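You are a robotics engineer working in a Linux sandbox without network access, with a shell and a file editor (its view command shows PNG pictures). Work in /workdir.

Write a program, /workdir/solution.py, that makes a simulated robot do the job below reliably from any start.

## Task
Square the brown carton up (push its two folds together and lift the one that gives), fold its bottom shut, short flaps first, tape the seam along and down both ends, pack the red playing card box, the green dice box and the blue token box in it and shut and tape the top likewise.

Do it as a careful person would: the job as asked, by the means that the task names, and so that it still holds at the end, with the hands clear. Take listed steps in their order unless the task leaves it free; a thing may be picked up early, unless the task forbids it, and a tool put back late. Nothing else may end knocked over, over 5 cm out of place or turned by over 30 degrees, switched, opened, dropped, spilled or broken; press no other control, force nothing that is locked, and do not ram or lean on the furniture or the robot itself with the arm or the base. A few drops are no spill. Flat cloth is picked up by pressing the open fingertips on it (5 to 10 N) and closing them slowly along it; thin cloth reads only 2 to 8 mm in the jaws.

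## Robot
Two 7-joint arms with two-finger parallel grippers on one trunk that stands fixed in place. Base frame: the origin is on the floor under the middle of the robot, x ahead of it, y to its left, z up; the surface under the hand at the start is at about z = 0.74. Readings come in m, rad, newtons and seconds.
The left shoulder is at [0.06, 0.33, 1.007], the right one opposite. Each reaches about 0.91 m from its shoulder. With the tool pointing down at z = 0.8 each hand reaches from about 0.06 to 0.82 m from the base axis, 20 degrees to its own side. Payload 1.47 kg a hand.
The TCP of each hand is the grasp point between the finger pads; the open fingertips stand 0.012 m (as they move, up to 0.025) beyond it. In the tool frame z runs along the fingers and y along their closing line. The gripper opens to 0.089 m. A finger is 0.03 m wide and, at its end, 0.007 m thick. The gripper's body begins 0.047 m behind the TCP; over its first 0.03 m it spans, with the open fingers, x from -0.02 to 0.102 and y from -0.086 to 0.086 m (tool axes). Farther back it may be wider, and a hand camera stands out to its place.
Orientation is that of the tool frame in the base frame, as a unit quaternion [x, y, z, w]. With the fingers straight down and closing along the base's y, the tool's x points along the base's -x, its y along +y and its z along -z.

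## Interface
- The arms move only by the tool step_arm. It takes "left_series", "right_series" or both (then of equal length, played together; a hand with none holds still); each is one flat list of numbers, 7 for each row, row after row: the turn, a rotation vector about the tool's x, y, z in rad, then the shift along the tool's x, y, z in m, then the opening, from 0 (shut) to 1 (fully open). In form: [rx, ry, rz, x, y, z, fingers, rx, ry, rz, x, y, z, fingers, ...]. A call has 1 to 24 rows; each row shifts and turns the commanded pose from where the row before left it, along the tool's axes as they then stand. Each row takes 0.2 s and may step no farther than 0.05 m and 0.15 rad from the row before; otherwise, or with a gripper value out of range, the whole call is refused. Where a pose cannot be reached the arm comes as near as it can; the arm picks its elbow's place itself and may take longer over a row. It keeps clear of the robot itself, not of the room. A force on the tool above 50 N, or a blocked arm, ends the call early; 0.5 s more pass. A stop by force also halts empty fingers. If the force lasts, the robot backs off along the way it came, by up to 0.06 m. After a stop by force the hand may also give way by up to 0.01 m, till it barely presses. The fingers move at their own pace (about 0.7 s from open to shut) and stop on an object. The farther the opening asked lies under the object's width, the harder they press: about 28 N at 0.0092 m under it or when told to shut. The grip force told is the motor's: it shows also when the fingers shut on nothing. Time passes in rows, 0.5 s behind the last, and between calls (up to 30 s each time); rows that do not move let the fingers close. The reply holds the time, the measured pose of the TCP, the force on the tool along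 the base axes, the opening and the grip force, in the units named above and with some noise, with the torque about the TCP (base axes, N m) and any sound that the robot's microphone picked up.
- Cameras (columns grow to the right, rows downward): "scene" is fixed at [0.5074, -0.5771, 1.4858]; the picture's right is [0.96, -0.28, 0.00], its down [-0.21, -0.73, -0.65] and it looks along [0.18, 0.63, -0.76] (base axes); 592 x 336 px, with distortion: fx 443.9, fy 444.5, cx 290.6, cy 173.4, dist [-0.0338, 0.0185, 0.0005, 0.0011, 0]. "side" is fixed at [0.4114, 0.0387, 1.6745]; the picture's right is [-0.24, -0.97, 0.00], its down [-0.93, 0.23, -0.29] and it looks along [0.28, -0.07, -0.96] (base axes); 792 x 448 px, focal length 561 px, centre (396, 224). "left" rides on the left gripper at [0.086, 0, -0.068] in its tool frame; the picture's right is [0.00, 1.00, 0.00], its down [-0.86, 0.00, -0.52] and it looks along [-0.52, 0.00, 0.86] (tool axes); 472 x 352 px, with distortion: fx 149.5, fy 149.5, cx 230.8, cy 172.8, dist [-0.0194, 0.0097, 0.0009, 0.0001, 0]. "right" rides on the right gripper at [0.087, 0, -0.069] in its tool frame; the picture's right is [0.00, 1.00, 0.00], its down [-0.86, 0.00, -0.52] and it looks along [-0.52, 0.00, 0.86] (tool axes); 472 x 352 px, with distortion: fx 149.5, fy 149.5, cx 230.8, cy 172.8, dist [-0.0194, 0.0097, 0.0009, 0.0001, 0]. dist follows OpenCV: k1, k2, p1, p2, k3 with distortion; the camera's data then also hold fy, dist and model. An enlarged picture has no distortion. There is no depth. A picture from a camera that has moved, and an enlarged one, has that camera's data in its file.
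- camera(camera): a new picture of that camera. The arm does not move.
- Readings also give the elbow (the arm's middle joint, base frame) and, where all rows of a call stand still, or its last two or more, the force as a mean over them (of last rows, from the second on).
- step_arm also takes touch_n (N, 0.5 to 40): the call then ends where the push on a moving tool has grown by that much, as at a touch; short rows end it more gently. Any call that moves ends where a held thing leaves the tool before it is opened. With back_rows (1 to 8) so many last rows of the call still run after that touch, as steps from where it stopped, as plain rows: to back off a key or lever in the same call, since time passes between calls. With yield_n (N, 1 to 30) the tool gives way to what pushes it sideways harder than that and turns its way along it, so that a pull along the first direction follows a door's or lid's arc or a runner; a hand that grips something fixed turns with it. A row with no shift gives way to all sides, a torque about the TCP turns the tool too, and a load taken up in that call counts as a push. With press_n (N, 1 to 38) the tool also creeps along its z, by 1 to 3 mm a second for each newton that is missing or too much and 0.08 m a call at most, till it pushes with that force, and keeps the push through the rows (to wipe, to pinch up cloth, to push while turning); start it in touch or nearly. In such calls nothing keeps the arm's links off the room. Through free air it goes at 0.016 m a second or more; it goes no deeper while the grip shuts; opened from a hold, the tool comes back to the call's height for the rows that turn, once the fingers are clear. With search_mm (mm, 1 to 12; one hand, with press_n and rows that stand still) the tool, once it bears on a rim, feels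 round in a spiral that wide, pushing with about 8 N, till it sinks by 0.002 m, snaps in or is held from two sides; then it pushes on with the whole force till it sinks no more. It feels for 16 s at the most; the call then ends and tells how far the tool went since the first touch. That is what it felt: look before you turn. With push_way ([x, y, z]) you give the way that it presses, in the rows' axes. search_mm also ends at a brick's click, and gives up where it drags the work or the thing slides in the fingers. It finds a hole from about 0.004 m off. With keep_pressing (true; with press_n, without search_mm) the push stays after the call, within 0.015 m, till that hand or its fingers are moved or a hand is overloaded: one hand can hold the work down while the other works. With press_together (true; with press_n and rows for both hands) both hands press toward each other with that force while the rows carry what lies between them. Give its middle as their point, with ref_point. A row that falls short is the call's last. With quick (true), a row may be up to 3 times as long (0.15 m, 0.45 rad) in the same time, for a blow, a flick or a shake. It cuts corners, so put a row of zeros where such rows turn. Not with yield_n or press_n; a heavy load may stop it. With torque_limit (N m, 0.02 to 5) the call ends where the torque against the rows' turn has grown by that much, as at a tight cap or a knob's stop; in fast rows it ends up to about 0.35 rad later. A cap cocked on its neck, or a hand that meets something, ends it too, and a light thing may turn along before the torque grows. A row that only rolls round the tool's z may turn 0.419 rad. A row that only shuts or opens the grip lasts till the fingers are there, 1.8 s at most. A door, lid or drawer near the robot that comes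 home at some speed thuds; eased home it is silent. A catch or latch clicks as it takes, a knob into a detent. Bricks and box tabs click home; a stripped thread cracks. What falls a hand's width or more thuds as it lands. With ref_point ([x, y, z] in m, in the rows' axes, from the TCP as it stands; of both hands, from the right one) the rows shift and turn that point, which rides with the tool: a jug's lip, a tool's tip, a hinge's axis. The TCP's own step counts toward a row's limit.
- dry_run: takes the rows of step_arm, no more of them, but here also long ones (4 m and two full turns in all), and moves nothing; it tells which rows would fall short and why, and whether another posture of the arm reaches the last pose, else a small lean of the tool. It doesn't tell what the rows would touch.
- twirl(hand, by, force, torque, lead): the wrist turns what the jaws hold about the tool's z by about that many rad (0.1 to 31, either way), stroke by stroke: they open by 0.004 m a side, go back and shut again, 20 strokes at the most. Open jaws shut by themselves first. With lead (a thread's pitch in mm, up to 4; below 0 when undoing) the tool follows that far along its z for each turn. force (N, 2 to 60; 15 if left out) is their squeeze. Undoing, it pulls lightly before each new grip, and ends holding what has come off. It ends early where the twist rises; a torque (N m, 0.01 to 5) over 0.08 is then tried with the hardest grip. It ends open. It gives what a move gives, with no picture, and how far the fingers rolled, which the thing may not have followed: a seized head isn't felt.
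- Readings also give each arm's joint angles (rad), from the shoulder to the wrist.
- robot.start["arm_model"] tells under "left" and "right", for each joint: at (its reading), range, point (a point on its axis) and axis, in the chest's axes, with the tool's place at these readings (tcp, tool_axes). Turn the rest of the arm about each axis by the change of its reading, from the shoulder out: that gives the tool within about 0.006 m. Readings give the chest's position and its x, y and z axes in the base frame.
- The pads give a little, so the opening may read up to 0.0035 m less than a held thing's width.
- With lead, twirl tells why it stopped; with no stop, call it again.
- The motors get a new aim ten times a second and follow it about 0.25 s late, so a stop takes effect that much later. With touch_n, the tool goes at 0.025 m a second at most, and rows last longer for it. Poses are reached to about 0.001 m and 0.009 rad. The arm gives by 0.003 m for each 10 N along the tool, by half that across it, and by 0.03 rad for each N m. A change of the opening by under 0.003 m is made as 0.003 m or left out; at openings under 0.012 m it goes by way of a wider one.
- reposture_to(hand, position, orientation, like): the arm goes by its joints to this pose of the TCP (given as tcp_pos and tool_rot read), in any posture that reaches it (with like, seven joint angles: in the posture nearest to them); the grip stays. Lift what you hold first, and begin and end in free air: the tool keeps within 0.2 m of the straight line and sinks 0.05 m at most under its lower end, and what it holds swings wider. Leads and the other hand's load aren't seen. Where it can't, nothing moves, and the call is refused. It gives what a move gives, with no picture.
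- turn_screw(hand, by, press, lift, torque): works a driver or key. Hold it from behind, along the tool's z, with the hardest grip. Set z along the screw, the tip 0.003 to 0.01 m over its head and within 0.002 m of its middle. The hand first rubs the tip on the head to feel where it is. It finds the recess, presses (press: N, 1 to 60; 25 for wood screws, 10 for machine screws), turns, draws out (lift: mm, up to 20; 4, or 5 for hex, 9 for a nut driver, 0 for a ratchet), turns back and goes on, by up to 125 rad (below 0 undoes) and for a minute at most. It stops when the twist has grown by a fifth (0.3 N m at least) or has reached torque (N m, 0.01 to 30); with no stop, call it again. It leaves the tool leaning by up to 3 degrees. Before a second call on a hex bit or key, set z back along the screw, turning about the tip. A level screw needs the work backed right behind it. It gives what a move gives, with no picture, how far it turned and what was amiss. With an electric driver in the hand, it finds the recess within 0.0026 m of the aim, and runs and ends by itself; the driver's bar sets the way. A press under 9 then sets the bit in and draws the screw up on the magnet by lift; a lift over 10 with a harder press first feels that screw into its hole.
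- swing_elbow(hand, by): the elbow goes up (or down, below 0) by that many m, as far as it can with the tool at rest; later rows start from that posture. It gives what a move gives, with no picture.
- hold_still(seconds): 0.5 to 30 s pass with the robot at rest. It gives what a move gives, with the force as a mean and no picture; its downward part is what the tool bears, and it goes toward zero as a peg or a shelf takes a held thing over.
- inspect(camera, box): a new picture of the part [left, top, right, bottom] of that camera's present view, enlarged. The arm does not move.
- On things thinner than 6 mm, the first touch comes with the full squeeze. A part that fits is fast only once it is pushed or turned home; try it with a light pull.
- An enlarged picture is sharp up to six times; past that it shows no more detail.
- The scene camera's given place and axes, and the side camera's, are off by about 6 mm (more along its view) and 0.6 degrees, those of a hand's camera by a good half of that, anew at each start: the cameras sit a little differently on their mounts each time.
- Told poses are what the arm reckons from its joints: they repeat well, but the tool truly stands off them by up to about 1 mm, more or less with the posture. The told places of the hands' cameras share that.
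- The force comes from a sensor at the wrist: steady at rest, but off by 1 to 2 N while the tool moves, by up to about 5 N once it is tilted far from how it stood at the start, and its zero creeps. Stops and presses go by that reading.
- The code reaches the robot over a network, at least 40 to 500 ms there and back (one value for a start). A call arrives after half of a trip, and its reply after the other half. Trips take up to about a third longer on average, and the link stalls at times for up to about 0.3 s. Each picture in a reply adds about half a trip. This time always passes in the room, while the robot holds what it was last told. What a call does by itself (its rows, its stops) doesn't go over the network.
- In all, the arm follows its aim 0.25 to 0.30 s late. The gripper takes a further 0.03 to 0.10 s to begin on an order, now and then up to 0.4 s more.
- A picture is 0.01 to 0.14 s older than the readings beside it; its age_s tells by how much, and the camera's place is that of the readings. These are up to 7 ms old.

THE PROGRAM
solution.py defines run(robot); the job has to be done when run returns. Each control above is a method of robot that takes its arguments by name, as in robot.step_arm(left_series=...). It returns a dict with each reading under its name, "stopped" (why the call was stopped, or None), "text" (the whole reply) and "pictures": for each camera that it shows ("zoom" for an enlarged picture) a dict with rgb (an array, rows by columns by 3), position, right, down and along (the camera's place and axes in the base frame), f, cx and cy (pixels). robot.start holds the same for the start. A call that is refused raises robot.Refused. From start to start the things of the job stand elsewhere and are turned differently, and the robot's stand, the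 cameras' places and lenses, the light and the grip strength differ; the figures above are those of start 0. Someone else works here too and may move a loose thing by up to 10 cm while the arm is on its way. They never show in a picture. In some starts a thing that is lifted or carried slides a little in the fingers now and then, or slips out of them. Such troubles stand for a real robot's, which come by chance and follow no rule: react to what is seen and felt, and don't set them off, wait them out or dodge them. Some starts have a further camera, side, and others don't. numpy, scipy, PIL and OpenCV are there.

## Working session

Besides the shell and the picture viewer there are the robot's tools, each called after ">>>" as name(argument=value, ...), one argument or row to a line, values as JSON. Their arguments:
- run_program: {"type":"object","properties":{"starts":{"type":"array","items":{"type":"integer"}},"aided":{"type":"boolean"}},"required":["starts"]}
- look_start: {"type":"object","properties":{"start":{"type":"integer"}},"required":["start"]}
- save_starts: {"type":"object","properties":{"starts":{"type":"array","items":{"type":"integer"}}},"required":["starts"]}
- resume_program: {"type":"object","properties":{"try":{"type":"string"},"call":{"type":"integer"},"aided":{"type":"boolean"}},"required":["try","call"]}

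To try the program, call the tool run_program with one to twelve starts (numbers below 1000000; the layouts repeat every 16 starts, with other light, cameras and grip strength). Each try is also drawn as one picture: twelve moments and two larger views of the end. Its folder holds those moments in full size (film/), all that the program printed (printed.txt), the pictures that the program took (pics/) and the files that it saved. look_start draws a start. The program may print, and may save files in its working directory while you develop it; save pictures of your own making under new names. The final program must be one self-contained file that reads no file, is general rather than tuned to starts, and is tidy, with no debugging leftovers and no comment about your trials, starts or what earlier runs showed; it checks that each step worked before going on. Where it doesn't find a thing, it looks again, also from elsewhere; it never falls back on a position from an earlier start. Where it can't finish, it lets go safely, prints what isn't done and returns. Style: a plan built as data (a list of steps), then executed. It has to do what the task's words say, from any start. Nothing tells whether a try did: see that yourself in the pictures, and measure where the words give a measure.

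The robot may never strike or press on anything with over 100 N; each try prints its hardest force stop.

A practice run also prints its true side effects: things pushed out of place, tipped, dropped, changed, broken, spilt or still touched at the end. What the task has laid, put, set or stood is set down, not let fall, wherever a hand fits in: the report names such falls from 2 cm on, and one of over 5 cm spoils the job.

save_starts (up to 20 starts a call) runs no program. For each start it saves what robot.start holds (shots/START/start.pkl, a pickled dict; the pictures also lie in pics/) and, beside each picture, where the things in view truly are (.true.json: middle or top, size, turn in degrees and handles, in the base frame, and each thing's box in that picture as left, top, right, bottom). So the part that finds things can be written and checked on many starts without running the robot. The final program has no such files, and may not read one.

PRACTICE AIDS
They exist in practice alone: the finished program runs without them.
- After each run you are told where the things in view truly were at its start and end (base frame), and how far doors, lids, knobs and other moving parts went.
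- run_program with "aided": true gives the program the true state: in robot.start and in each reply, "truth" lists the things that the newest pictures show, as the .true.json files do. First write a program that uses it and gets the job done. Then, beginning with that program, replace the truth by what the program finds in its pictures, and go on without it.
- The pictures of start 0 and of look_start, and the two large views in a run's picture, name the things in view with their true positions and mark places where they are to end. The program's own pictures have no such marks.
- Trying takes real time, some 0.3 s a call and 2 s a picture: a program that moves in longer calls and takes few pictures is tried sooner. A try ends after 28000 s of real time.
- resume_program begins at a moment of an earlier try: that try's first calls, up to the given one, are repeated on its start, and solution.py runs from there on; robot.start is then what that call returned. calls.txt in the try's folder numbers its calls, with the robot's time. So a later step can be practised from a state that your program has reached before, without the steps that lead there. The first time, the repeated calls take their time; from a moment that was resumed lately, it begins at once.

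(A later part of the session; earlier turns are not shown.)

```bash
cd /workdir/dev; cp ../solution.py solution_101.py; cp -r ../src src_101; wc ../solution.py; ls /workdir
```

```text
  2365  14058 119543 ../solution.py
dev
m.png
m1.png
m2.png
m_scene0.png
m_scene1.png
m_side0.png
m_side1.png
m_side2.png
m_side3.png
pics
runs
shots
solution.py
src
start0
```

>>> run_program(
  starts=[112,113,114,115,116,117,118,119],
)

```text
start 112: the program ran to its end; ended at 806 s after 424 calls; force stops 0; side effects: none; picture: runs/101_start112/film.png
truly, at the start (base frame, m): brown carton middle [0.672, -0.031, 0.742], turned -105.0 degrees; red playing card box middle [0.478, 0.166, 0.75], turned -72.0 degrees; brown carton inside top [0.633, -0.021, 0.813], turned -105.0 degrees; green dice box middle [0.481, 0.071, 0.758], turned -134.0 degrees; blue token box middle [0.679, 0.16, 0.756], turned -164.0 degrees; brown carton back bottom flap middle [0.557, -0.146, 0.751], turned to 0.0 degrees (shut 90.0, open 0.0); brown carton right bottom flap middle [0.553, -0.176, 0.744], turned to -0.0 degrees (shut 90.0, open 0.0); brown carton left bottom flap middle [0.605, 0.018, 0.748], turned to 0.0 degrees (shut 90.0, open 0.0); brown carton back wall middle [0.636, -0.167, 0.751], turned to 178.0 degrees (shut 90.0, open 0.0); brown carton right wall middle [0.628, -0.196, 0.744], turned to 2.0 degrees (shut 90.0, open 0.0); brown carton front bottom flap middle [0.593, -0.01, 0.742], turned to 0.0 degrees (shut 90.0, open 0.0); brown carton left wall middle [0.679, -0.002, 0.748], turned to 2.0 degrees (shut 90.0, open 0.0); brown carton right top flap middle [0.703, -0.216, 0.744], turned to -0.0 degrees (shut 90.0, open 0.0); brown carton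 back top flap middle [0.714, -0.188, 0.751], turned to 0.0 degrees (shut 90.0, open 0.0); brown carton left top flap middle [0.754, -0.022, 0.748], turned to 0.0 degrees (shut 90.0, open 0.0); brown carton front top flap middle [0.75, -0.052, 0.742], turned to 0.0 degrees (shut 90.0, open 0.0)
truly, at the end (base frame, m): brown carton middle [0.584, -0.162, 0.787], turned -76.0 degrees; red playing card box middle [0.511, -0.177, 0.754], turned -76.0 degrees; brown carton inside top [0.514, -0.179, 0.748], turned -76.0 degrees; green dice box middle [0.477, -0.184, 0.782], turned 14.0 degrees; blue token box middle [0.544, -0.169, 0.78], turned 104.0 degrees; brown carton right top flap middle [0.531, -0.241, 0.829], turned to 90.0 degrees (shut 90.0, open 0.0); brown carton left top flap middle [0.496, -0.113, 0.829], turned to 90.0 degrees (shut 90.0, open 0.0); brown carton front top flap middle [0.549, -0.17, 0.833], turned to 90.3 degrees (shut 90.0, open 0.0); brown carton back top flap middle [0.478, -0.184, 0.833], turned to 90.3 degrees (shut 90.0, open 0.0); brown carton right wall middle [0.538, -0.276, 0.787], turned to 91.8 degrees (shut 90.0, open 0.0); brown carton left wall middle [0.489, -0.078, 0.787], turned to 91.8 degrees (shut 90.0, open 0.0); brown carton back wall middle [0.443, -0.192, 0.787], turned to 88.2 degrees (shut 90.0, open 0.0); brown carton left bottom flap middle [0.496, -0.113, 0.746], turned to 89.9 degrees (shut 90.0, open 0.0); red tape gun middle [0.665, -0.447, 0.769], turned 30.0 degrees; brown carton front bottom flap middle [0.549, -0.17, 0.742], turned to 90.0 degrees (shut 90.0, open 0.0); brown carton back bottom flap middle [0.478, -0.184, 0.742], turned to 90.0 degrees (shut 90.0, open 0.0)
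truly, parts that move: brown carton back bottom flap turns from 90 (shut) to 0 (open) degrees: 0 at the start, 0 to 90.4 on the way, 90 at the end; brown carton right bottom flap turns from 90 (shut) to 0 (open) degrees: -0 at the start, -0 to 167.6 on the way, 89.7 at the end; brown carton left bottom flap turns from 90 (shut) to 0 (open) degrees: 0 at the start, 0 to 167.4 on the way, 89.9 at the end; brown carton back wall turns from 90 (shut) to 0 (open) degrees: 178 at the start, 45.1 to 178 on the way, 88.2 at the end; brown carton right wall turns from 90 (shut) to 0 (open) degrees: 2 at the start, 2 to 134.9 on the way, 91.8 at the end; brown carton front bottom flap turns from 90 (shut) to 0 (open) degrees: 0 at the start, 0 to 90.4 on the way, 90 at the end; brown carton left wall turns from 90 (shut) to 0 (open) degrees: 2 at the start, 2 to 134.9 on the way, 91.8 at the end; brown carton right top flap turns from 90 (shut) to 0 (open) degrees: -0 at the start, -0 to 163.8 on the way, 90 at the end
fold the bottom's short flaps: a short flap has sprung back too far
The carton is packed and taped.

start 113: the program ran to its end; ended at 841 s after 436 calls; force stops 0; side effects: none; picture: runs/101_start113/film.png
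truly, at the start (base frame, m): brown carton middle [0.522, -0.137, 0.742], turned -77.0 degrees; red playing card box middle [0.492, 0.044, 0.75], turned 119.0 degrees; brown carton inside top [0.483, -0.146, 0.813], turned -77.0 degrees; green dice box middle [0.603, 0.045, 0.758], turned -63.0 degrees; blue token box middle [0.717, 0.154, 0.756], turned -128.0 degrees; brown carton back wall middle [0.553, -0.273, 0.751], turned to 178.0 degrees (shut 90.0, open 0.0); brown carton back bottom flap middle [0.474, -0.291, 0.751], turned to 0.0 degrees (shut 90.0, open 0.0); brown carton back top flap middle [0.633, -0.255, 0.751], turned to 0.0 degrees (shut 90.0, open 0.0); brown carton front bottom flap middle [0.442, -0.155, 0.742], turned to 0.0 degrees (shut 90.0, open 0.0); brown carton left wall middle [0.515, -0.107, 0.748], turned to 2.0 degrees (shut 90.0, open 0.0); brown carton left bottom flap middle [0.439, -0.125, 0.748], turned to 0.0 degrees (shut 90.0, open 0.0); brown carton front top flap middle [0.601, -0.118, 0.742], turned to 0.0 degrees (shut 90.0, open 0.0); brown carton left top flap middle [0.59, -0.09, 0.748], turned to 0.0 degrees (shut 90.0, open 0.0); red tape gun middle [0.602, -0.492, 0.769], turned 10.0 degrees; leaflet middle [0.814, -0.148, 0.873], turned -72.0 degrees
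truly, at the end (base frame, m): brown carton middle [0.526, -0.184, 0.787], turned -69.0 degrees; red playing card box middle [0.459, -0.207, 0.753], turned -69.0 degrees; brown carton inside top [0.459, -0.21, 0.748], turned -69.0 degrees; green dice box middle [0.423, -0.221, 0.781], turned 111.0 degrees; blue token box middle [0.49, -0.196, 0.779], turned -70.0 degrees; brown carton right top flap middle [0.482, -0.269, 0.829], turned to 90.0 degrees (shut 90.0, open 0.0); brown carton left top flap middle [0.434, -0.146, 0.829], turned to 90.0 degrees (shut 90.0, open 0.0); brown carton front top flap middle [0.492, -0.197, 0.833], turned to 90.3 degrees (shut 90.0, open 0.0); brown carton back top flap middle [0.423, -0.219, 0.833], turned to 90.3 degrees (shut 90.0, open 0.0); brown carton right wall middle [0.494, -0.303, 0.787], turned to 91.6 degrees (shut 90.0, open 0.0); brown carton left wall middle [0.422, -0.113, 0.787], turned to 91.6 degrees (shut 90.0, open 0.0); brown carton back wall middle [0.39, -0.231, 0.787], turned to 88.4 degrees (shut 90.0, open 0.0); brown carton left bottom flap middle [0.434, -0.146, 0.745], turned to 89.7 degrees (shut 90.0, open 0.0); red tape gun middle [0.604, -0.491, 0.769], turned 10.0 degrees; brown carton front bottom flap middle [0.492, -0.197, 0.742], turned to 90.0 degrees (shut 90.0, open 0.0); brown carton back bottom flap middle [0.423, -0.219, 0.742], turned to 90.0 degrees (shut 90.0, open 0.0)
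truly, parts that move: brown carton back wall turns from 90 (shut) to 0 (open) degrees: 178 at the start, 45.2 to 178 on the way, 88.4 at the end; brown carton back bottom flap turns from 90 (shut) to 0 (open) degrees: 0 at the start, 0 to 90.3 on the way, 90 at the end; brown carton back top flap turns from 90 (shut) to 0 (open) degrees: 0 at the start, -102.9 to 90.4 on the way, 90.3 at the end; brown carton front bottom flap turns from 90 (shut) to 0 (open) degrees: 0 at the start, 0 to 90.4 on the way, 90 at the end; brown carton left wall turns from 90 (shut) to 0 (open) degrees: 2 at the start, 2 to 134.8 on the way, 91.6 at the end; brown carton left bottom flap turns from 90 (shut) to 0 (open) degrees: 0 at the start, 0 to 165.2 on the way, 89.7 at the end; brown carton front top flap turns from 90 (shut) to 0 (open) degrees: 0 at the start, -102.9 to 90.3 on the way, 90.3 at the end; brown carton left top flap turns from 90 (shut) to 0 (open) degrees: 0 at the start, 0 to 166.6 on the way, 90 at the end
pack the green dice box: the green dice box is not where it was
The carton is packed and taped.

start 114: the program ran to its end; ended at 762 s after 403 calls; force stops 0; side effects: none; picture: runs/101_start114/film.png
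truly, at the start (base frame, m): brown carton middle [0.469, 0.0, 0.742], turned -71.0 degrees; red playing card box middle [0.653, 0.164, 0.75], turned 170.0 degrees; brown carton inside top [0.431, -0.013, 0.813], turned -71.0 degrees; green dice box middle [0.754, 0.114, 0.758], turned 84.0 degrees; blue token box middle [0.436, 0.17, 0.756], turned 110.0 degrees; brown carton right top flap middle [0.597, -0.135, 0.744], turned to -0.0 degrees (shut 90.0, open 0.0); brown carton back top flap middle [0.591, -0.105, 0.751], turned to 0.0 degrees (shut 90.0, open 0.0); brown carton right wall middle [0.524, -0.161, 0.744], turned to 2.0 degrees (shut 90.0, open 0.0); brown carton back wall middle [0.514, -0.132, 0.751], turned to 178.0 degrees (shut 90.0, open 0.0); brown carton right bottom flap middle [0.451, -0.186, 0.744], turned to -0.0 degrees (shut 90.0, open 0.0); brown carton back bottom flap middle [0.437, -0.159, 0.751], turned to 0.0 degrees (shut 90.0, open 0.0); brown carton left top flap middle [0.532, 0.054, 0.748], turned to 0.0 degrees (shut 90.0, open 0.0); red tape gun middle [0.753, -0.393, 0.769], turned 25.0 degrees; brown carton left wall middle [0.459, 0.029, 0.748], turned to 2.0 degrees (shut 90.0, open 0.0); brown carton front top flap middle [0.545, 0.027, 0.742], turned to 0.0 degrees (shut 90.0, open 0.0); brown carton front bottom flap middle [0.392, -0.026, 0.742], turned to 0.0 degrees (shut 90.0, open 0.0)
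truly, at the end (base frame, m): brown carton middle [0.561, -0.099, 0.787], turned -69.0 degrees; red playing card box middle [0.492, -0.122, 0.753], turned 111.0 degrees; brown carton inside top [0.493, -0.124, 0.748], turned -69.0 degrees; green dice box middle [0.453, -0.137, 0.781], turned -70.0 degrees; blue token box middle [0.521, -0.112, 0.779], turned 111.0 degrees; brown carton right top flap middle [0.517, -0.184, 0.829], turned to 90.0 degrees (shut 90.0, open 0.0); brown carton left top flap middle [0.469, -0.061, 0.829], turned to 90.0 degrees (shut 90.0, open 0.0); brown carton front top flap middle [0.527, -0.112, 0.833], turned to 90.3 degrees (shut 90.0, open 0.0); brown carton back top flap middle [0.458, -0.134, 0.833], turned to 90.3 degrees (shut 90.0, open 0.0); brown carton right wall middle [0.528, -0.218, 0.787], turned to 91.4 degrees (shut 90.0, open 0.0); brown carton left wall middle [0.457, -0.027, 0.787], turned to 91.4 degrees (shut 90.0, open 0.0); brown carton back wall middle [0.425, -0.146, 0.787], turned to 88.6 degrees (shut 90.0, open 0.0); brown carton left bottom flap middle [0.469, -0.061, 0.745], turned to 89.7 degrees (shut 90.0, open 0.0); brown carton front bottom flap middle [0.527, -0.112, 0.742], turned to 90.0 degrees (shut 90.0, open 0.0); brown carton back bottom flap middle [0.458, -0.134, 0.742], turned to 90.0 degrees (shut 90.0, open 0.0); red tape gun middle [0.754, -0.391, 0.769], turned 25.0 degrees
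truly, parts that move: brown carton right top flap turns from 90 (shut) to 0 (open) degrees: -0 at the start, -0 to 163.5 on the way, 90 at the end; brown carton back top flap turns from 90 (shut) to 0 (open) degrees: 0 at the start, -101.6 to 90.4 on the way, 90.3 at the end; brown carton right wall turns from 90 (shut) to 0 (open) degrees: 2 at the start, 2 to 134.9 on the way, 91.4 at the end; brown carton back wall turns from 90 (shut) to 0 (open) degrees: 178 at the start, 45.1 to 178 on the way, 88.6 at the end; brown carton right bottom flap turns from 90 (shut) to 0 (open) degrees: -0 at the start, -0 to 167 on the way, 89.7 at the end; brown carton back bottom flap turns from 90 (shut) to 0 (open) degrees: 0 at the start, 0 to 90.3 on the way, 90 at the end; brown carton left top flap turns from 90 (shut) to 0 (open) degrees: 0 at the start, 0 to 166.9 on the way, 90 at the end; brown carton left wall turns from 90 (shut) to 0 (open) degrees: 2 at the start, 2 to 134.9 on the way, 91.4 at the end
The carton is packed and taped.

start 115: the program ran to its end; ended at 836 s after 424 calls; force stops 0; side effects: none; picture: runs/101_start115/film.png
truly, at the start (base frame, m): brown carton middle [0.447, -0.315, 0.742], turned -99.0 degrees; red playing card box middle [0.49, -0.076, 0.75], turned -160.0 degrees; brown carton inside top [0.408, -0.308, 0.813], turned -99.0 degrees; green dice box middle [0.712, -0.181, 0.758], turned 62.0 degrees; blue token box middle [0.642, -0.091, 0.756], turned -127.0 degrees; brown carton back wall middle [0.424, -0.453, 0.751], turned to 178.0 degrees (shut 90.0, open 0.0); brown carton right wall middle [0.42, -0.482, 0.744], turned to 2.0 degrees (shut 90.0, open 0.0); brown carton back top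 flap middle [0.505, -0.466, 0.751], turned to 0.0 degrees (shut 90.0, open 0.0); brown carton back bottom flap middle [0.344, -0.439, 0.751], turned to 0.0 degrees (shut 90.0, open 0.0); brown carton right bottom flap middle [0.343, -0.47, 0.744], turned to -0.0 degrees (shut 90.0, open 0.0); brown carton left wall middle [0.452, -0.285, 0.748], turned to 2.0 degrees (shut 90.0, open 0.0); brown carton left bottom flap middle [0.376, -0.272, 0.748], turned to 0.0 degrees (shut 90.0, open 0.0); brown carton left top flap middle [0.529, -0.297, 0.748], turned to 0.0 degrees (shut 90.0, open 0.0); brown carton front bottom flap middle [0.367, -0.301, 0.742], turned to 0.0 degrees (shut 90.0, open 0.0); brown carton front top flap middle [0.528, -0.328, 0.742], turned to 0.0 degrees (shut 90.0, open 0.0); red tape gun middle [0.505, -0.681, 0.769], turned -8.0 degrees
truly, at the end (base frame, m): brown carton middle [0.535, -0.264, 0.787], turned -77.0 degrees; red playing card box middle [0.463, -0.279, 0.753], turned 103.0 degrees; brown carton inside top [0.465, -0.281, 0.748], turned -77.0 degrees; green dice box middle [0.428, -0.286, 0.781], turned -77.0 degrees; blue token box middle [0.497, -0.272, 0.779], turned 103.0 degrees; brown carton right top flap middle [0.481, -0.343, 0.829], turned to 90.0 degrees (shut 90.0, open 0.0); brown carton left top flap middle [0.449, -0.215, 0.829], turned to 90.0 degrees (shut 90.0, open 0.0); brown carton front top flap middle [0.5, -0.272, 0.833], turned to 90.3 degrees (shut 90.0, open 0.0); brown carton back top flap middle [0.429, -0.286, 0.833], turned to 90.3 degrees (shut 90.0, open 0.0); brown carton right wall middle [0.488, -0.378, 0.787], turned to 91.3 degrees (shut 90.0, open 0.0); brown carton left wall middle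 [0.441, -0.18, 0.787], turned to 91.3 degrees (shut 90.0, open 0.0); brown carton back wall middle [0.395, -0.294, 0.787], turned to 88.7 degrees (shut 90.0, open 0.0); brown carton left bottom flap middle [0.449, -0.215, 0.745], turned to 89.7 degrees (shut 90.0, open 0.0); brown carton front bottom flap middle [0.5, -0.272, 0.742], turned to 90.0 degrees (shut 90.0, open 0.0); brown carton back bottom flap middle [0.429, -0.286, 0.742], turned to 90.0 degrees (shut 90.0, open 0.0); red tape gun middle [0.505, -0.681, 0.769], turned -9.0 degrees
truly, parts that move: brown carton back wall turns from 90 (shut) to 0 (open) degrees: 178 at the start, 45 to 178 on the way, 88.7 at the end; brown carton right wall turns from 90 (shut) to 0 (open) degrees: 2 at the start, 2 to 135 on the way, 91.3 at the end; brown carton back top flap turns from 90 (shut) to 0 (open) degrees: 0 at the start, -100.7 to 90.4 on the way, 90.3 at the end; brown carton back bottom flap turns from 90 (shut) to 0 (open) degrees: 0 at the start, 0 to 90.3 on the way, 90 at the end; brown carton right bottom flap turns from 90 (shut) to 0 (open) degrees: -0 at the start, -0 to 167 on the way, 89.7 at the end; brown carton left wall turns from 90 (shut) to 0 (open) degrees: 2 at the start, 2 to 135 on the way, 91.3 at the end; brown carton left bottom flap turns from 90 (shut) to 0 (open) degrees: 0 at the start, 0 to 166 on the way, 89.7 at the end; brown carton left top flap turns from 90 (shut) to 0 (open) degrees: 0 at the start, 0 to 165 on the way, 90 at the end
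The carton is packed and taped.

start 116: the program ran to its end; ended at 807 s after 433 calls; force stops 0; side effects: none; picture: runs/101_start116/film.png
truly, at the start (base frame, m): red playing card box middle [0.506, 0.102, 0.75], turned -150.0 degrees; brown carton inside top [0.462, -0.102, 0.813], turned -89.0 degrees; green dice box middle [0.649, 0.081, 0.758], turned -76.0 degrees; blue token box middle [0.764, 0.019, 0.756], turned -145.0 degrees; brown carton back wall middle [0.503, -0.242, 0.751], turned to 178.0 degrees (shut 90.0, open 0.0); red tape gun middle [0.535, -0.432, 0.769], turned 11.0 degrees; brown carton back bottom flap middle [0.422, -0.243, 0.751], turned to 0.0 degrees (shut 90.0, open 0.0); brown carton back top flap middle [0.585, -0.241, 0.751], turned to 0.0 degrees (shut 90.0, open 0.0); brown carton front bottom flap middle [0.42, -0.103, 0.742], turned to 0.0 degrees (shut 90.0, open 0.0); brown carton front top flap middle [0.583, -0.101, 0.742], turned to 0.0 degrees (shut 90.0, open 0.0); brown carton left wall middle [0.501, -0.072, 0.748], turned to 2.0 degrees (shut 90.0, open 0.0); brown carton left bottom flap middle [0.424, -0.073, 0.748], turned to 0.0 degrees (shut 90.0, open 0.0); brown carton left top flap middle [0.579, -0.071, 0.748], turned to 0.0 degrees (shut 90.0, open 0.0); leaflet middle [0.818, -0.299, 0.873], turned -88.0 degrees; valve spool middle [0.498, -0.665, 0.764], turned -89.0 degrees
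truly, at the end (base frame, m): brown carton middle [0.537, -0.136, 0.787], turned -67.0 degrees; red playing card box middle [0.469, -0.161, 0.754], turned 113.0 degrees; brown carton inside top [0.471, -0.163, 0.748], turned -67.0 degrees; green dice box middle [0.435, -0.177, 0.781], turned 113.0 degrees; blue token box middle [0.499, -0.149, 0.779], turned -67.0 degrees; brown carton right top flap middle [0.497, -0.222, 0.829], turned to 90.0 degrees (shut 90.0, open 0.0); brown carton left top flap middle [0.444, -0.101, 0.829], turned to 90.0 degrees (shut 90.0, open 0.0); brown carton back top flap middle [0.436, -0.174, 0.833], turned to 90.3 degrees (shut 90.0, open 0.0); brown carton front top flap middle [0.504, -0.149, 0.833], turned to 90.3 degrees (shut 90.0, open 0.0); brown carton right wall middle [0.51, -0.256, 0.787], turned to 91.4 degrees (shut 90.0, open 0.0); brown carton left wall middle [0.431, -0.068, 0.787], turned to 91.4 degrees (shut 90.0, open 0.0); brown carton back wall middle [0.403, -0.188, 0.787], turned to 88.6 degrees (shut 90.0, open 0.0); red tape gun middle [0.536, -0.432, 0.769], turned 10.0 degrees; brown carton left bottom flap middle [0.444, -0.101, 0.745], turned to 89.7 degrees (shut 90.0, open 0.0); brown carton back bottom flap middle [0.436, -0.174, 0.742], turned to 90.0 degrees (shut 90.0, open 0.0); brown carton front bottom flap middle [0.504, -0.149, 0.742], turned to 90.0 degrees (shut 90.0, open 0.0)
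truly, parts that move: brown carton back wall turns from 90 (shut) to 0 (open) degrees: 178 at the start, 45.2 to 178 on the way, 88.6 at the end; brown carton back bottom flap turns from 90 (shut) to 0 (open) degrees: 0 at the start, 0 to 90.4 on the way, 90 at the end; brown carton back top flap turns from 90 (shut) to 0 (open) degrees: 0 at the start, -101 to 90.4 on the way, 90.3 at the end; brown carton front bottom flap turns from 90 (shut) to 0 (open) degrees: 0 at the start, 0 to 90.4 on the way, 90 at the end; brown carton front top flap turns from 90 (shut) to 0 (open) degrees: 0 at the start, -102.6 to 90.4 on the way, 90.3 at the end; brown carton left wall turns from 90 (shut) to 0 (open) degrees: 2 at the start, 2 to 134.8 on the way, 91.4 at the end; brown carton left bottom flap turns from 90 (shut) to 0 (open) degrees: 0 at the start, 0 to 165.3 on the way, 89.7 at the end; brown carton left top flap turns from 90 (shut) to 0 (open) degrees: 0 at the start, 0 to 166.9 on the way, 90 at the end
pack the red playing card box: the red playing card box is not between the fingers
The carton is packed and taped.

start 117: the program ran to its end; ended at 895 s after 425 calls; force stops 0; side effects: none; picture: runs/101_start117/film.png
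truly, at the start (base frame, m): brown carton middle [0.526, -0.354, 0.742], turned -139.0 degrees; red playing card box middle [0.519, -0.109, 0.75], turned -139.0 degrees; brown carton inside top [0.5, -0.324, 0.813], turned -139.0 degrees; green dice box middle [0.617, -0.168, 0.758], turned 142.0 degrees; blue token box middle [0.71, -0.186, 0.756], turned 94.0 degrees; brown carton back wall middle [0.421, -0.446, 0.751], turned to 178.0 degrees (shut 90.0, open 0.0); brown carton back top flap middle [0.474, -0.507, 0.751], turned to 0.0 degrees (shut 90.0, open 0.0); brown carton left bottom flap middle [0.498, -0.276, 0.748], turned to 0.0 degrees (shut 90.0, open 0.0); red tape gun middle [0.488, -0.652, 0.769], turned 1.0 degrees; brown carton front bottom flap middle [0.473, -0.293, 0.742], turned to 0.0 degrees (shut 90.0, open 0.0); brown carton back bottom flap middle [0.367, -0.385, 0.751], turned to 0.0 degrees (shut 90.0, open 0.0); brown carton left wall middle [0.549, -0.334, 0.748], turned to 2.0 degrees (shut 90.0, open 0.0); brown carton front top flap middle [0.58, -0.416, 0.742], turned to 0.0 degrees (shut 90.0, open 0.0); brown carton left top flap middle [0.6, -0.393, 0.748], turned to 0.0 degrees (shut 90.0, open 0.0); valve spool middle [0.367, -0.833, 0.764], turned -104.0 degrees
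truly, at the end (base frame, m): brown carton middle [0.533, -0.306, 0.787], turned -82.0 degrees; red playing card box middle [0.461, -0.312, 0.753], turned 97.0 degrees; brown carton inside top [0.462, -0.316, 0.748], turned -82.0 degrees; green dice box middle [0.423, -0.319, 0.781], turned 98.0 degrees; blue token box middle [0.495, -0.309, 0.779], turned 97.0 degrees; brown carton right top flap middle [0.471, -0.379, 0.829], turned to 90.0 degrees (shut 90.0, open 0.0); brown carton left top flap middle [0.452, -0.248, 0.829], turned to 90.0 degrees (shut 90.0, open 0.0); brown carton front top flap middle [0.498, -0.311, 0.833], turned to 90.3 degrees (shut 90.0, open 0.0); brown carton back top flap middle [0.425, -0.317, 0.833], turned to 90.3 degrees (shut 90.0, open 0.0); brown carton right wall middle [0.475, -0.415, 0.787], turned to 91.5 degrees (shut 90.0, open 0.0); brown carton left wall middle [0.448, -0.213, 0.787], turned to 91.5 degrees (shut 90.0, open 0.0); brown carton back wall middle [0.39, -0.322, 0.787], turned to 88.5 degrees (shut 90.0, open 0.0); brown carton left bottom flap middle [0.452, -0.248, 0.745], turned to 89.7 degrees (shut 90.0, open 0.0); red tape gun middle [0.486, -0.653, 0.769], turned 2.0 degrees; brown carton front bottom flap middle [0.498, -0.311, 0.742], turned to 90.0 degrees (shut 90.0, open 0.0); brown carton back bottom flap middle [0.425, -0.317, 0.742], turned to 90.0 degrees (shut 90.0, open 0.0)
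truly, parts that move: brown carton back wall turns from 90 (shut) to 0 (open) degrees: 178 at the start, 45 to 178 on the way, 88.5 at the end; brown carton back top flap turns from 90 (shut) to 0 (open) degrees: 0 at the start, -99.7 to 90.4 on the way, 90.3 at the end; brown carton left bottom flap turns from 90 (shut) to 0 (open) degrees: 0 at the start, 0 to 165.5 on the way, 89.7 at the end; brown carton front bottom flap turns from 90 (shut) to 0 (open) degrees: 0 at the start, 0 to 90.4 on the way, 90 at the end; brown carton back bottom flap turns from 90 (shut) to 0 (open) degrees: 0 at the start, 0 to 90.4 on the way, 90 at the end; brown carton left wall turns from 90 (shut) to 0 (open) degrees: 2 at the start, 2 to 135 on the way, 91.5 at the end; brown carton front top flap turns from 90 (shut) to 0 (open) degrees: 0 at the start, -103.2 to 90.3 on the way, 90.3 at the end; brown carton left top flap turns from 90 (shut) to 0 (open) degrees: 0 at the start, 0 to 165.5 on the way, 90 at the end
The carton is packed and taped.

start 118: the program ran to its end; ended at 1026 s after 562 calls; force stops 0; side effects: none; picture: runs/101_start118/film.png
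truly, at the start (base frame, m): red playing card box middle [0.38, -0.046, 0.75], turned -79.0 degrees; brown carton inside top [0.429, -0.285, 0.813], turned -119.0 degrees; green dice box middle [0.524, -0.08, 0.758], turned -114.0 degrees; blue token box middle [0.695, -0.054, 0.756], turned 115.0 degrees; brown carton front bottom flap middle [0.393, -0.265, 0.742], turned to 0.0 degrees (shut 90.0, open 0.0); brown carton back bottom flap middle [0.326, -0.388, 0.751], turned to 0.0 degrees (shut 90.0, open 0.0); brown carton left bottom flap middle [0.411, -0.241, 0.748], turned to 0.0 degrees (shut 90.0, open 0.0); brown carton right bottom flap middle [0.314, -0.416, 0.744], turned to -0.0 degrees (shut 90.0, open 0.0); brown carton left wall middle [0.479, -0.278, 0.748], turned to 2.0 degrees (shut 90.0, open 0.0); brown carton back wall middle [0.397, -0.427, 0.751], turned to 178.0 degrees (shut 90.0, open 0.0); brown carton right wall middle [0.382, -0.454, 0.744], turned to 2.0 degrees (shut 90.0, open 0.0); brown carton left top flap middle [0.546, -0.315, 0.748], turned to 0.0 degrees (shut 90.0, open 0.0); brown carton front top flap middle [0.535, -0.343, 0.742], turned to 0.0 degrees (shut 90.0, open 0.0); brown carton back top flap middle [0.468, -0.466, 0.751], turned to 0.0 degrees (shut 90.0, open 0.0); brown carton right top flap middle [0.45, -0.491, 0.744], turned to -0.0 degrees (shut 90.0, open 0.0)
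truly, at the end (base frame, m): brown carton middle [0.533, -0.259, 0.787], turned -78.0 degrees; red playing card box middle [0.462, -0.275, 0.753], turned 102.0 degrees; brown carton inside top [0.463, -0.274, 0.748], turned -78.0 degrees; green dice box middle [0.425, -0.282, 0.781], turned -167.0 degrees; blue token box middle [0.495, -0.266, 0.779], turned 103.0 degrees; brown carton right top flap middle [0.478, -0.338, 0.829], turned to 90.1 degrees (shut 90.0, open 0.0); brown carton left top flap middle [0.448, -0.209, 0.829], turned to 90.1 degrees (shut 90.0, open 0.0); brown carton front top flap middle [0.498, -0.267, 0.833], turned to 90.3 degrees (shut 90.0, open 0.0); brown carton back top flap middle [0.427, -0.281, 0.833], turned to 90.3 degrees (shut 90.0, open 0.0); brown carton right wall middle [0.485, -0.373, 0.787], turned to 90.6 degrees (shut 90.0, open 0.0); brown carton left wall middle [0.441, -0.174, 0.787], turned to 90.6 degrees (shut 90.0, open 0.0); brown carton back wall middle [0.393, -0.288, 0.787], turned to 89.4 degrees (shut 90.0, open 0.0); brown carton left bottom flap middle [0.448, -0.209, 0.745], turned to 89.7 degrees (shut 90.0, open 0.0); brown carton front bottom flap middle [0.498, -0.267, 0.742], turned to 90.0 degrees (shut 90.0, open 0.0); brown carton back bottom flap middle [0.427, -0.281, 0.742], turned to 90.0 degrees (shut 90.0, open 0.0); red tape gun middle [0.531, -0.637, 0.769], turned 14.0 degrees
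truly, parts that move: brown carton front bottom flap turns from 90 (shut) to 0 (open) degrees: 0 at the start, 0 to 90.4 on the way, 90 at the end; brown carton back bottom flap turns from 90 (shut) to 0 (open) degrees: 0 at the start, 0 to 90.3 on the way, 90 at the end; brown carton left bottom flap turns from 90 (shut) to 0 (open) degrees: 0 at the start, 0 to 165.8 on the way, 89.7 at the end; brown carton right bottom flap turns from 90 (shut) to 0 (open) degrees: -0 at the start, -0 to 163.2 on the way, 89.7 at the end; brown carton left wall turns from 90 (shut) to 0 (open) degrees: 2 at the start, 2 to 134.8 on the way, 90.6 at the end; brown carton back wall turns from 90 (shut) to 0 (open) degrees: 178 at the start, 45.2 to 178 on the way, 89.4 at the end; brown carton right wall turns from 90 (shut) to 0 (open) degrees: 2 at the start, 2 to 134.8 on the way, 90.6 at the end; brown carton left top flap turns from 90 (shut) to 0 (open) degrees: 0 at the start, 0 to 163.1 on the way, 90.1 at the end
tape the top: the tape gun is not between the fingers
tape the top: the tape gun is not between the fingers
tape the top: the carton is not where it was
tape the top: the carton is not where it was
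tape the top: the carton is not where it was
The carton is packed and taped.

start 119: the program ran to its end; ended at 686 s after 316 calls; force stops 0; side effects: prize tape gun is still touched; picture: runs/101_start119/film.png
truly, at the start (base frame, m): brown carton middle [0.555, -0.326, 0.742], turned -104.0 degrees; red playing card box middle [0.376, -0.234, 0.75], turned 163.0 degrees; brown carton inside top [0.517, -0.316, 0.813], turned -104.0 degrees; green dice box middle [0.509, -0.161, 0.758], turned 175.0 degrees; blue token box middle [0.622, -0.101, 0.756], turned -142.0 degrees; brown carton back bottom flap middle [0.441, -0.441, 0.751], turned to 0.0 degrees (shut 90.0, open 0.0); brown carton right bottom flap middle [0.438, -0.471, 0.744], turned to -0.0 degrees (shut 90.0, open 0.0); red tape gun middle [0.401, -0.65, 0.769], turned 0.0 degrees; brown carton back wall middle [0.52, -0.462, 0.751], turned to 178.0 degrees (shut 90.0, open 0.0); brown carton right wall middle [0.513, -0.491, 0.744], turned to 2.0 degrees (shut 90.0, open 0.0); brown carton front bottom flap middle [0.476, -0.306, 0.742], turned to 0.0 degrees (shut 90.0, open 0.0); brown carton back top flap middle [0.599, -0.482, 0.751], turned to 0.0 degrees (shut 90.0, open 0.0); brown carton right top flap middle [0.588, -0.51, 0.744], turned to -0.0 degrees (shut 90.0, open 0.0); brown carton left bottom flap middle [0.487, -0.278, 0.748], turned to 0.0 degrees (shut 90.0, open 0.0); brown carton left wall middle [0.562, -0.297, 0.748], turned to 2.0 degrees (shut 90.0, open 0.0)
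truly, at the end (base frame, m): brown carton middle [0.38, -0.297, 0.856], turned -81.0 degrees; red playing card box middle [0.375, -0.044, 0.75], turned 163.0 degrees; brown carton inside top [0.451, -0.286, 0.896], turned -81.0 degrees; green dice box middle [0.463, -0.063, 0.758], turned 173.0 degrees; blue token box middle [0.622, -0.101, 0.756], turned -142.0 degrees; red tape gun middle [0.402, -0.649, 0.771], turned 0.0 degrees; valve spool middle [0.301, -0.838, 0.764], turned -102.0 degrees; white washer middle [0.381, -0.856, 0.758], turned 78.0 degrees; brown carton left bottom flap middle [0.441, -0.218, 0.898], turned to 90.0 degrees (shut 90.0, open 0.0); valve spool middle [0.29, -0.889, 0.764], turned -102.0 degrees; brown carton left wall middle [0.434, -0.183, 0.856], turned to 92.0 degrees (shut 90.0, open 0.0); faucet lever middle [0.445, -0.87, 0.771], turned -102.0 degrees; brown carton front bottom flap middle [0.415, -0.292, 0.902], turned to 90.3 degrees (shut 90.0, open 0.0); white washer middle [0.37, -0.907, 0.758], turned 78.0 degrees; brown carton back bottom flap middle [0.485, -0.275, 0.902], turned to 90.3 degrees (shut 90.0, open 0.0); faucet lever middle [0.434, -0.92, 0.771], turned -102.0 degrees
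truly, parts that move: brown carton back bottom flap turns from 90 (shut) to 0 (open) degrees: 0 at the start, 0 to 90.3 on the way, 90.3 at the end; brown carton right bottom flap turns from 90 (shut) to 0 (open) degrees: -0 at the start, -0 to 165.1 on the way, 90 at the end; brown carton back wall turns from 90 (shut) to 0 (open) degrees: 178 at the start, 45 to 178 on the way, 88 at the end; brown carton right wall turns from 90 (shut) to 0 (open) degrees: 2 at the start, 2 to 135 on the way, 92 at the end; brown carton front bottom flap turns from 90 (shut) to 0 (open) degrees: 0 at the start, 0 to 90.4 on the way, 90.3 at the end; brown carton back top flap turns from 90 (shut) to 0 (open) degrees: 0 at the start, -0.2 to 2.6 on the way, 0.6 at the end; brown carton right top flap turns from 90 (shut) to 0 (open) degrees: -0 at the start, -0 to -0 on the way, -0 at the end; brown carton left bottom flap turns from 90 (shut) to 0 (open) degrees: 0 at the start, 0 to 166.3 on the way, 90 at the end
put the gun back: the tape gun meets something on its way down
put the gun back: the tape gun meets something on its way down
put the gun back: the tape gun meets something on its way down
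put the gun back: the tape gun meets something on its way down
put the gun back: the tape gun meets something on its way down
put the gun back: the tape gun meets something on its way down
put the gun back: the tape gun meets something on its way down
put the gun back: the tape gun meets something on its way down
put the gun back: the tape gun meets something on its way down
put down what the hands hold: the tape gun meets something on its way down
put down what the hands hold: the tape gun meets something on its way down
put down what the hands hold: the tape gun meets something on its way down
put down what the hands hold: the tape gun meets something on its way down
put down what the hands hold: the tape gun meets something on its way down
put down what the hands hold: the tape gun meets something on its way down
put down what the hands hold: the tape gun meets something on its way down
put down what the hands hold: the tape gun meets something on its way down
put down what the hands hold: the tape gun meets something on its way down
Not done: put the gun back; look the bottom over; lay the carton on its side; stand it upright; spread the top's long flaps; pack the red playing card box; pack the green dice box; pack the blue token box; fold the top's short flaps; fold the top's long flaps; take the tape gun again; tape the top; put the gun back for good; look the top over; take the hands clear
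```

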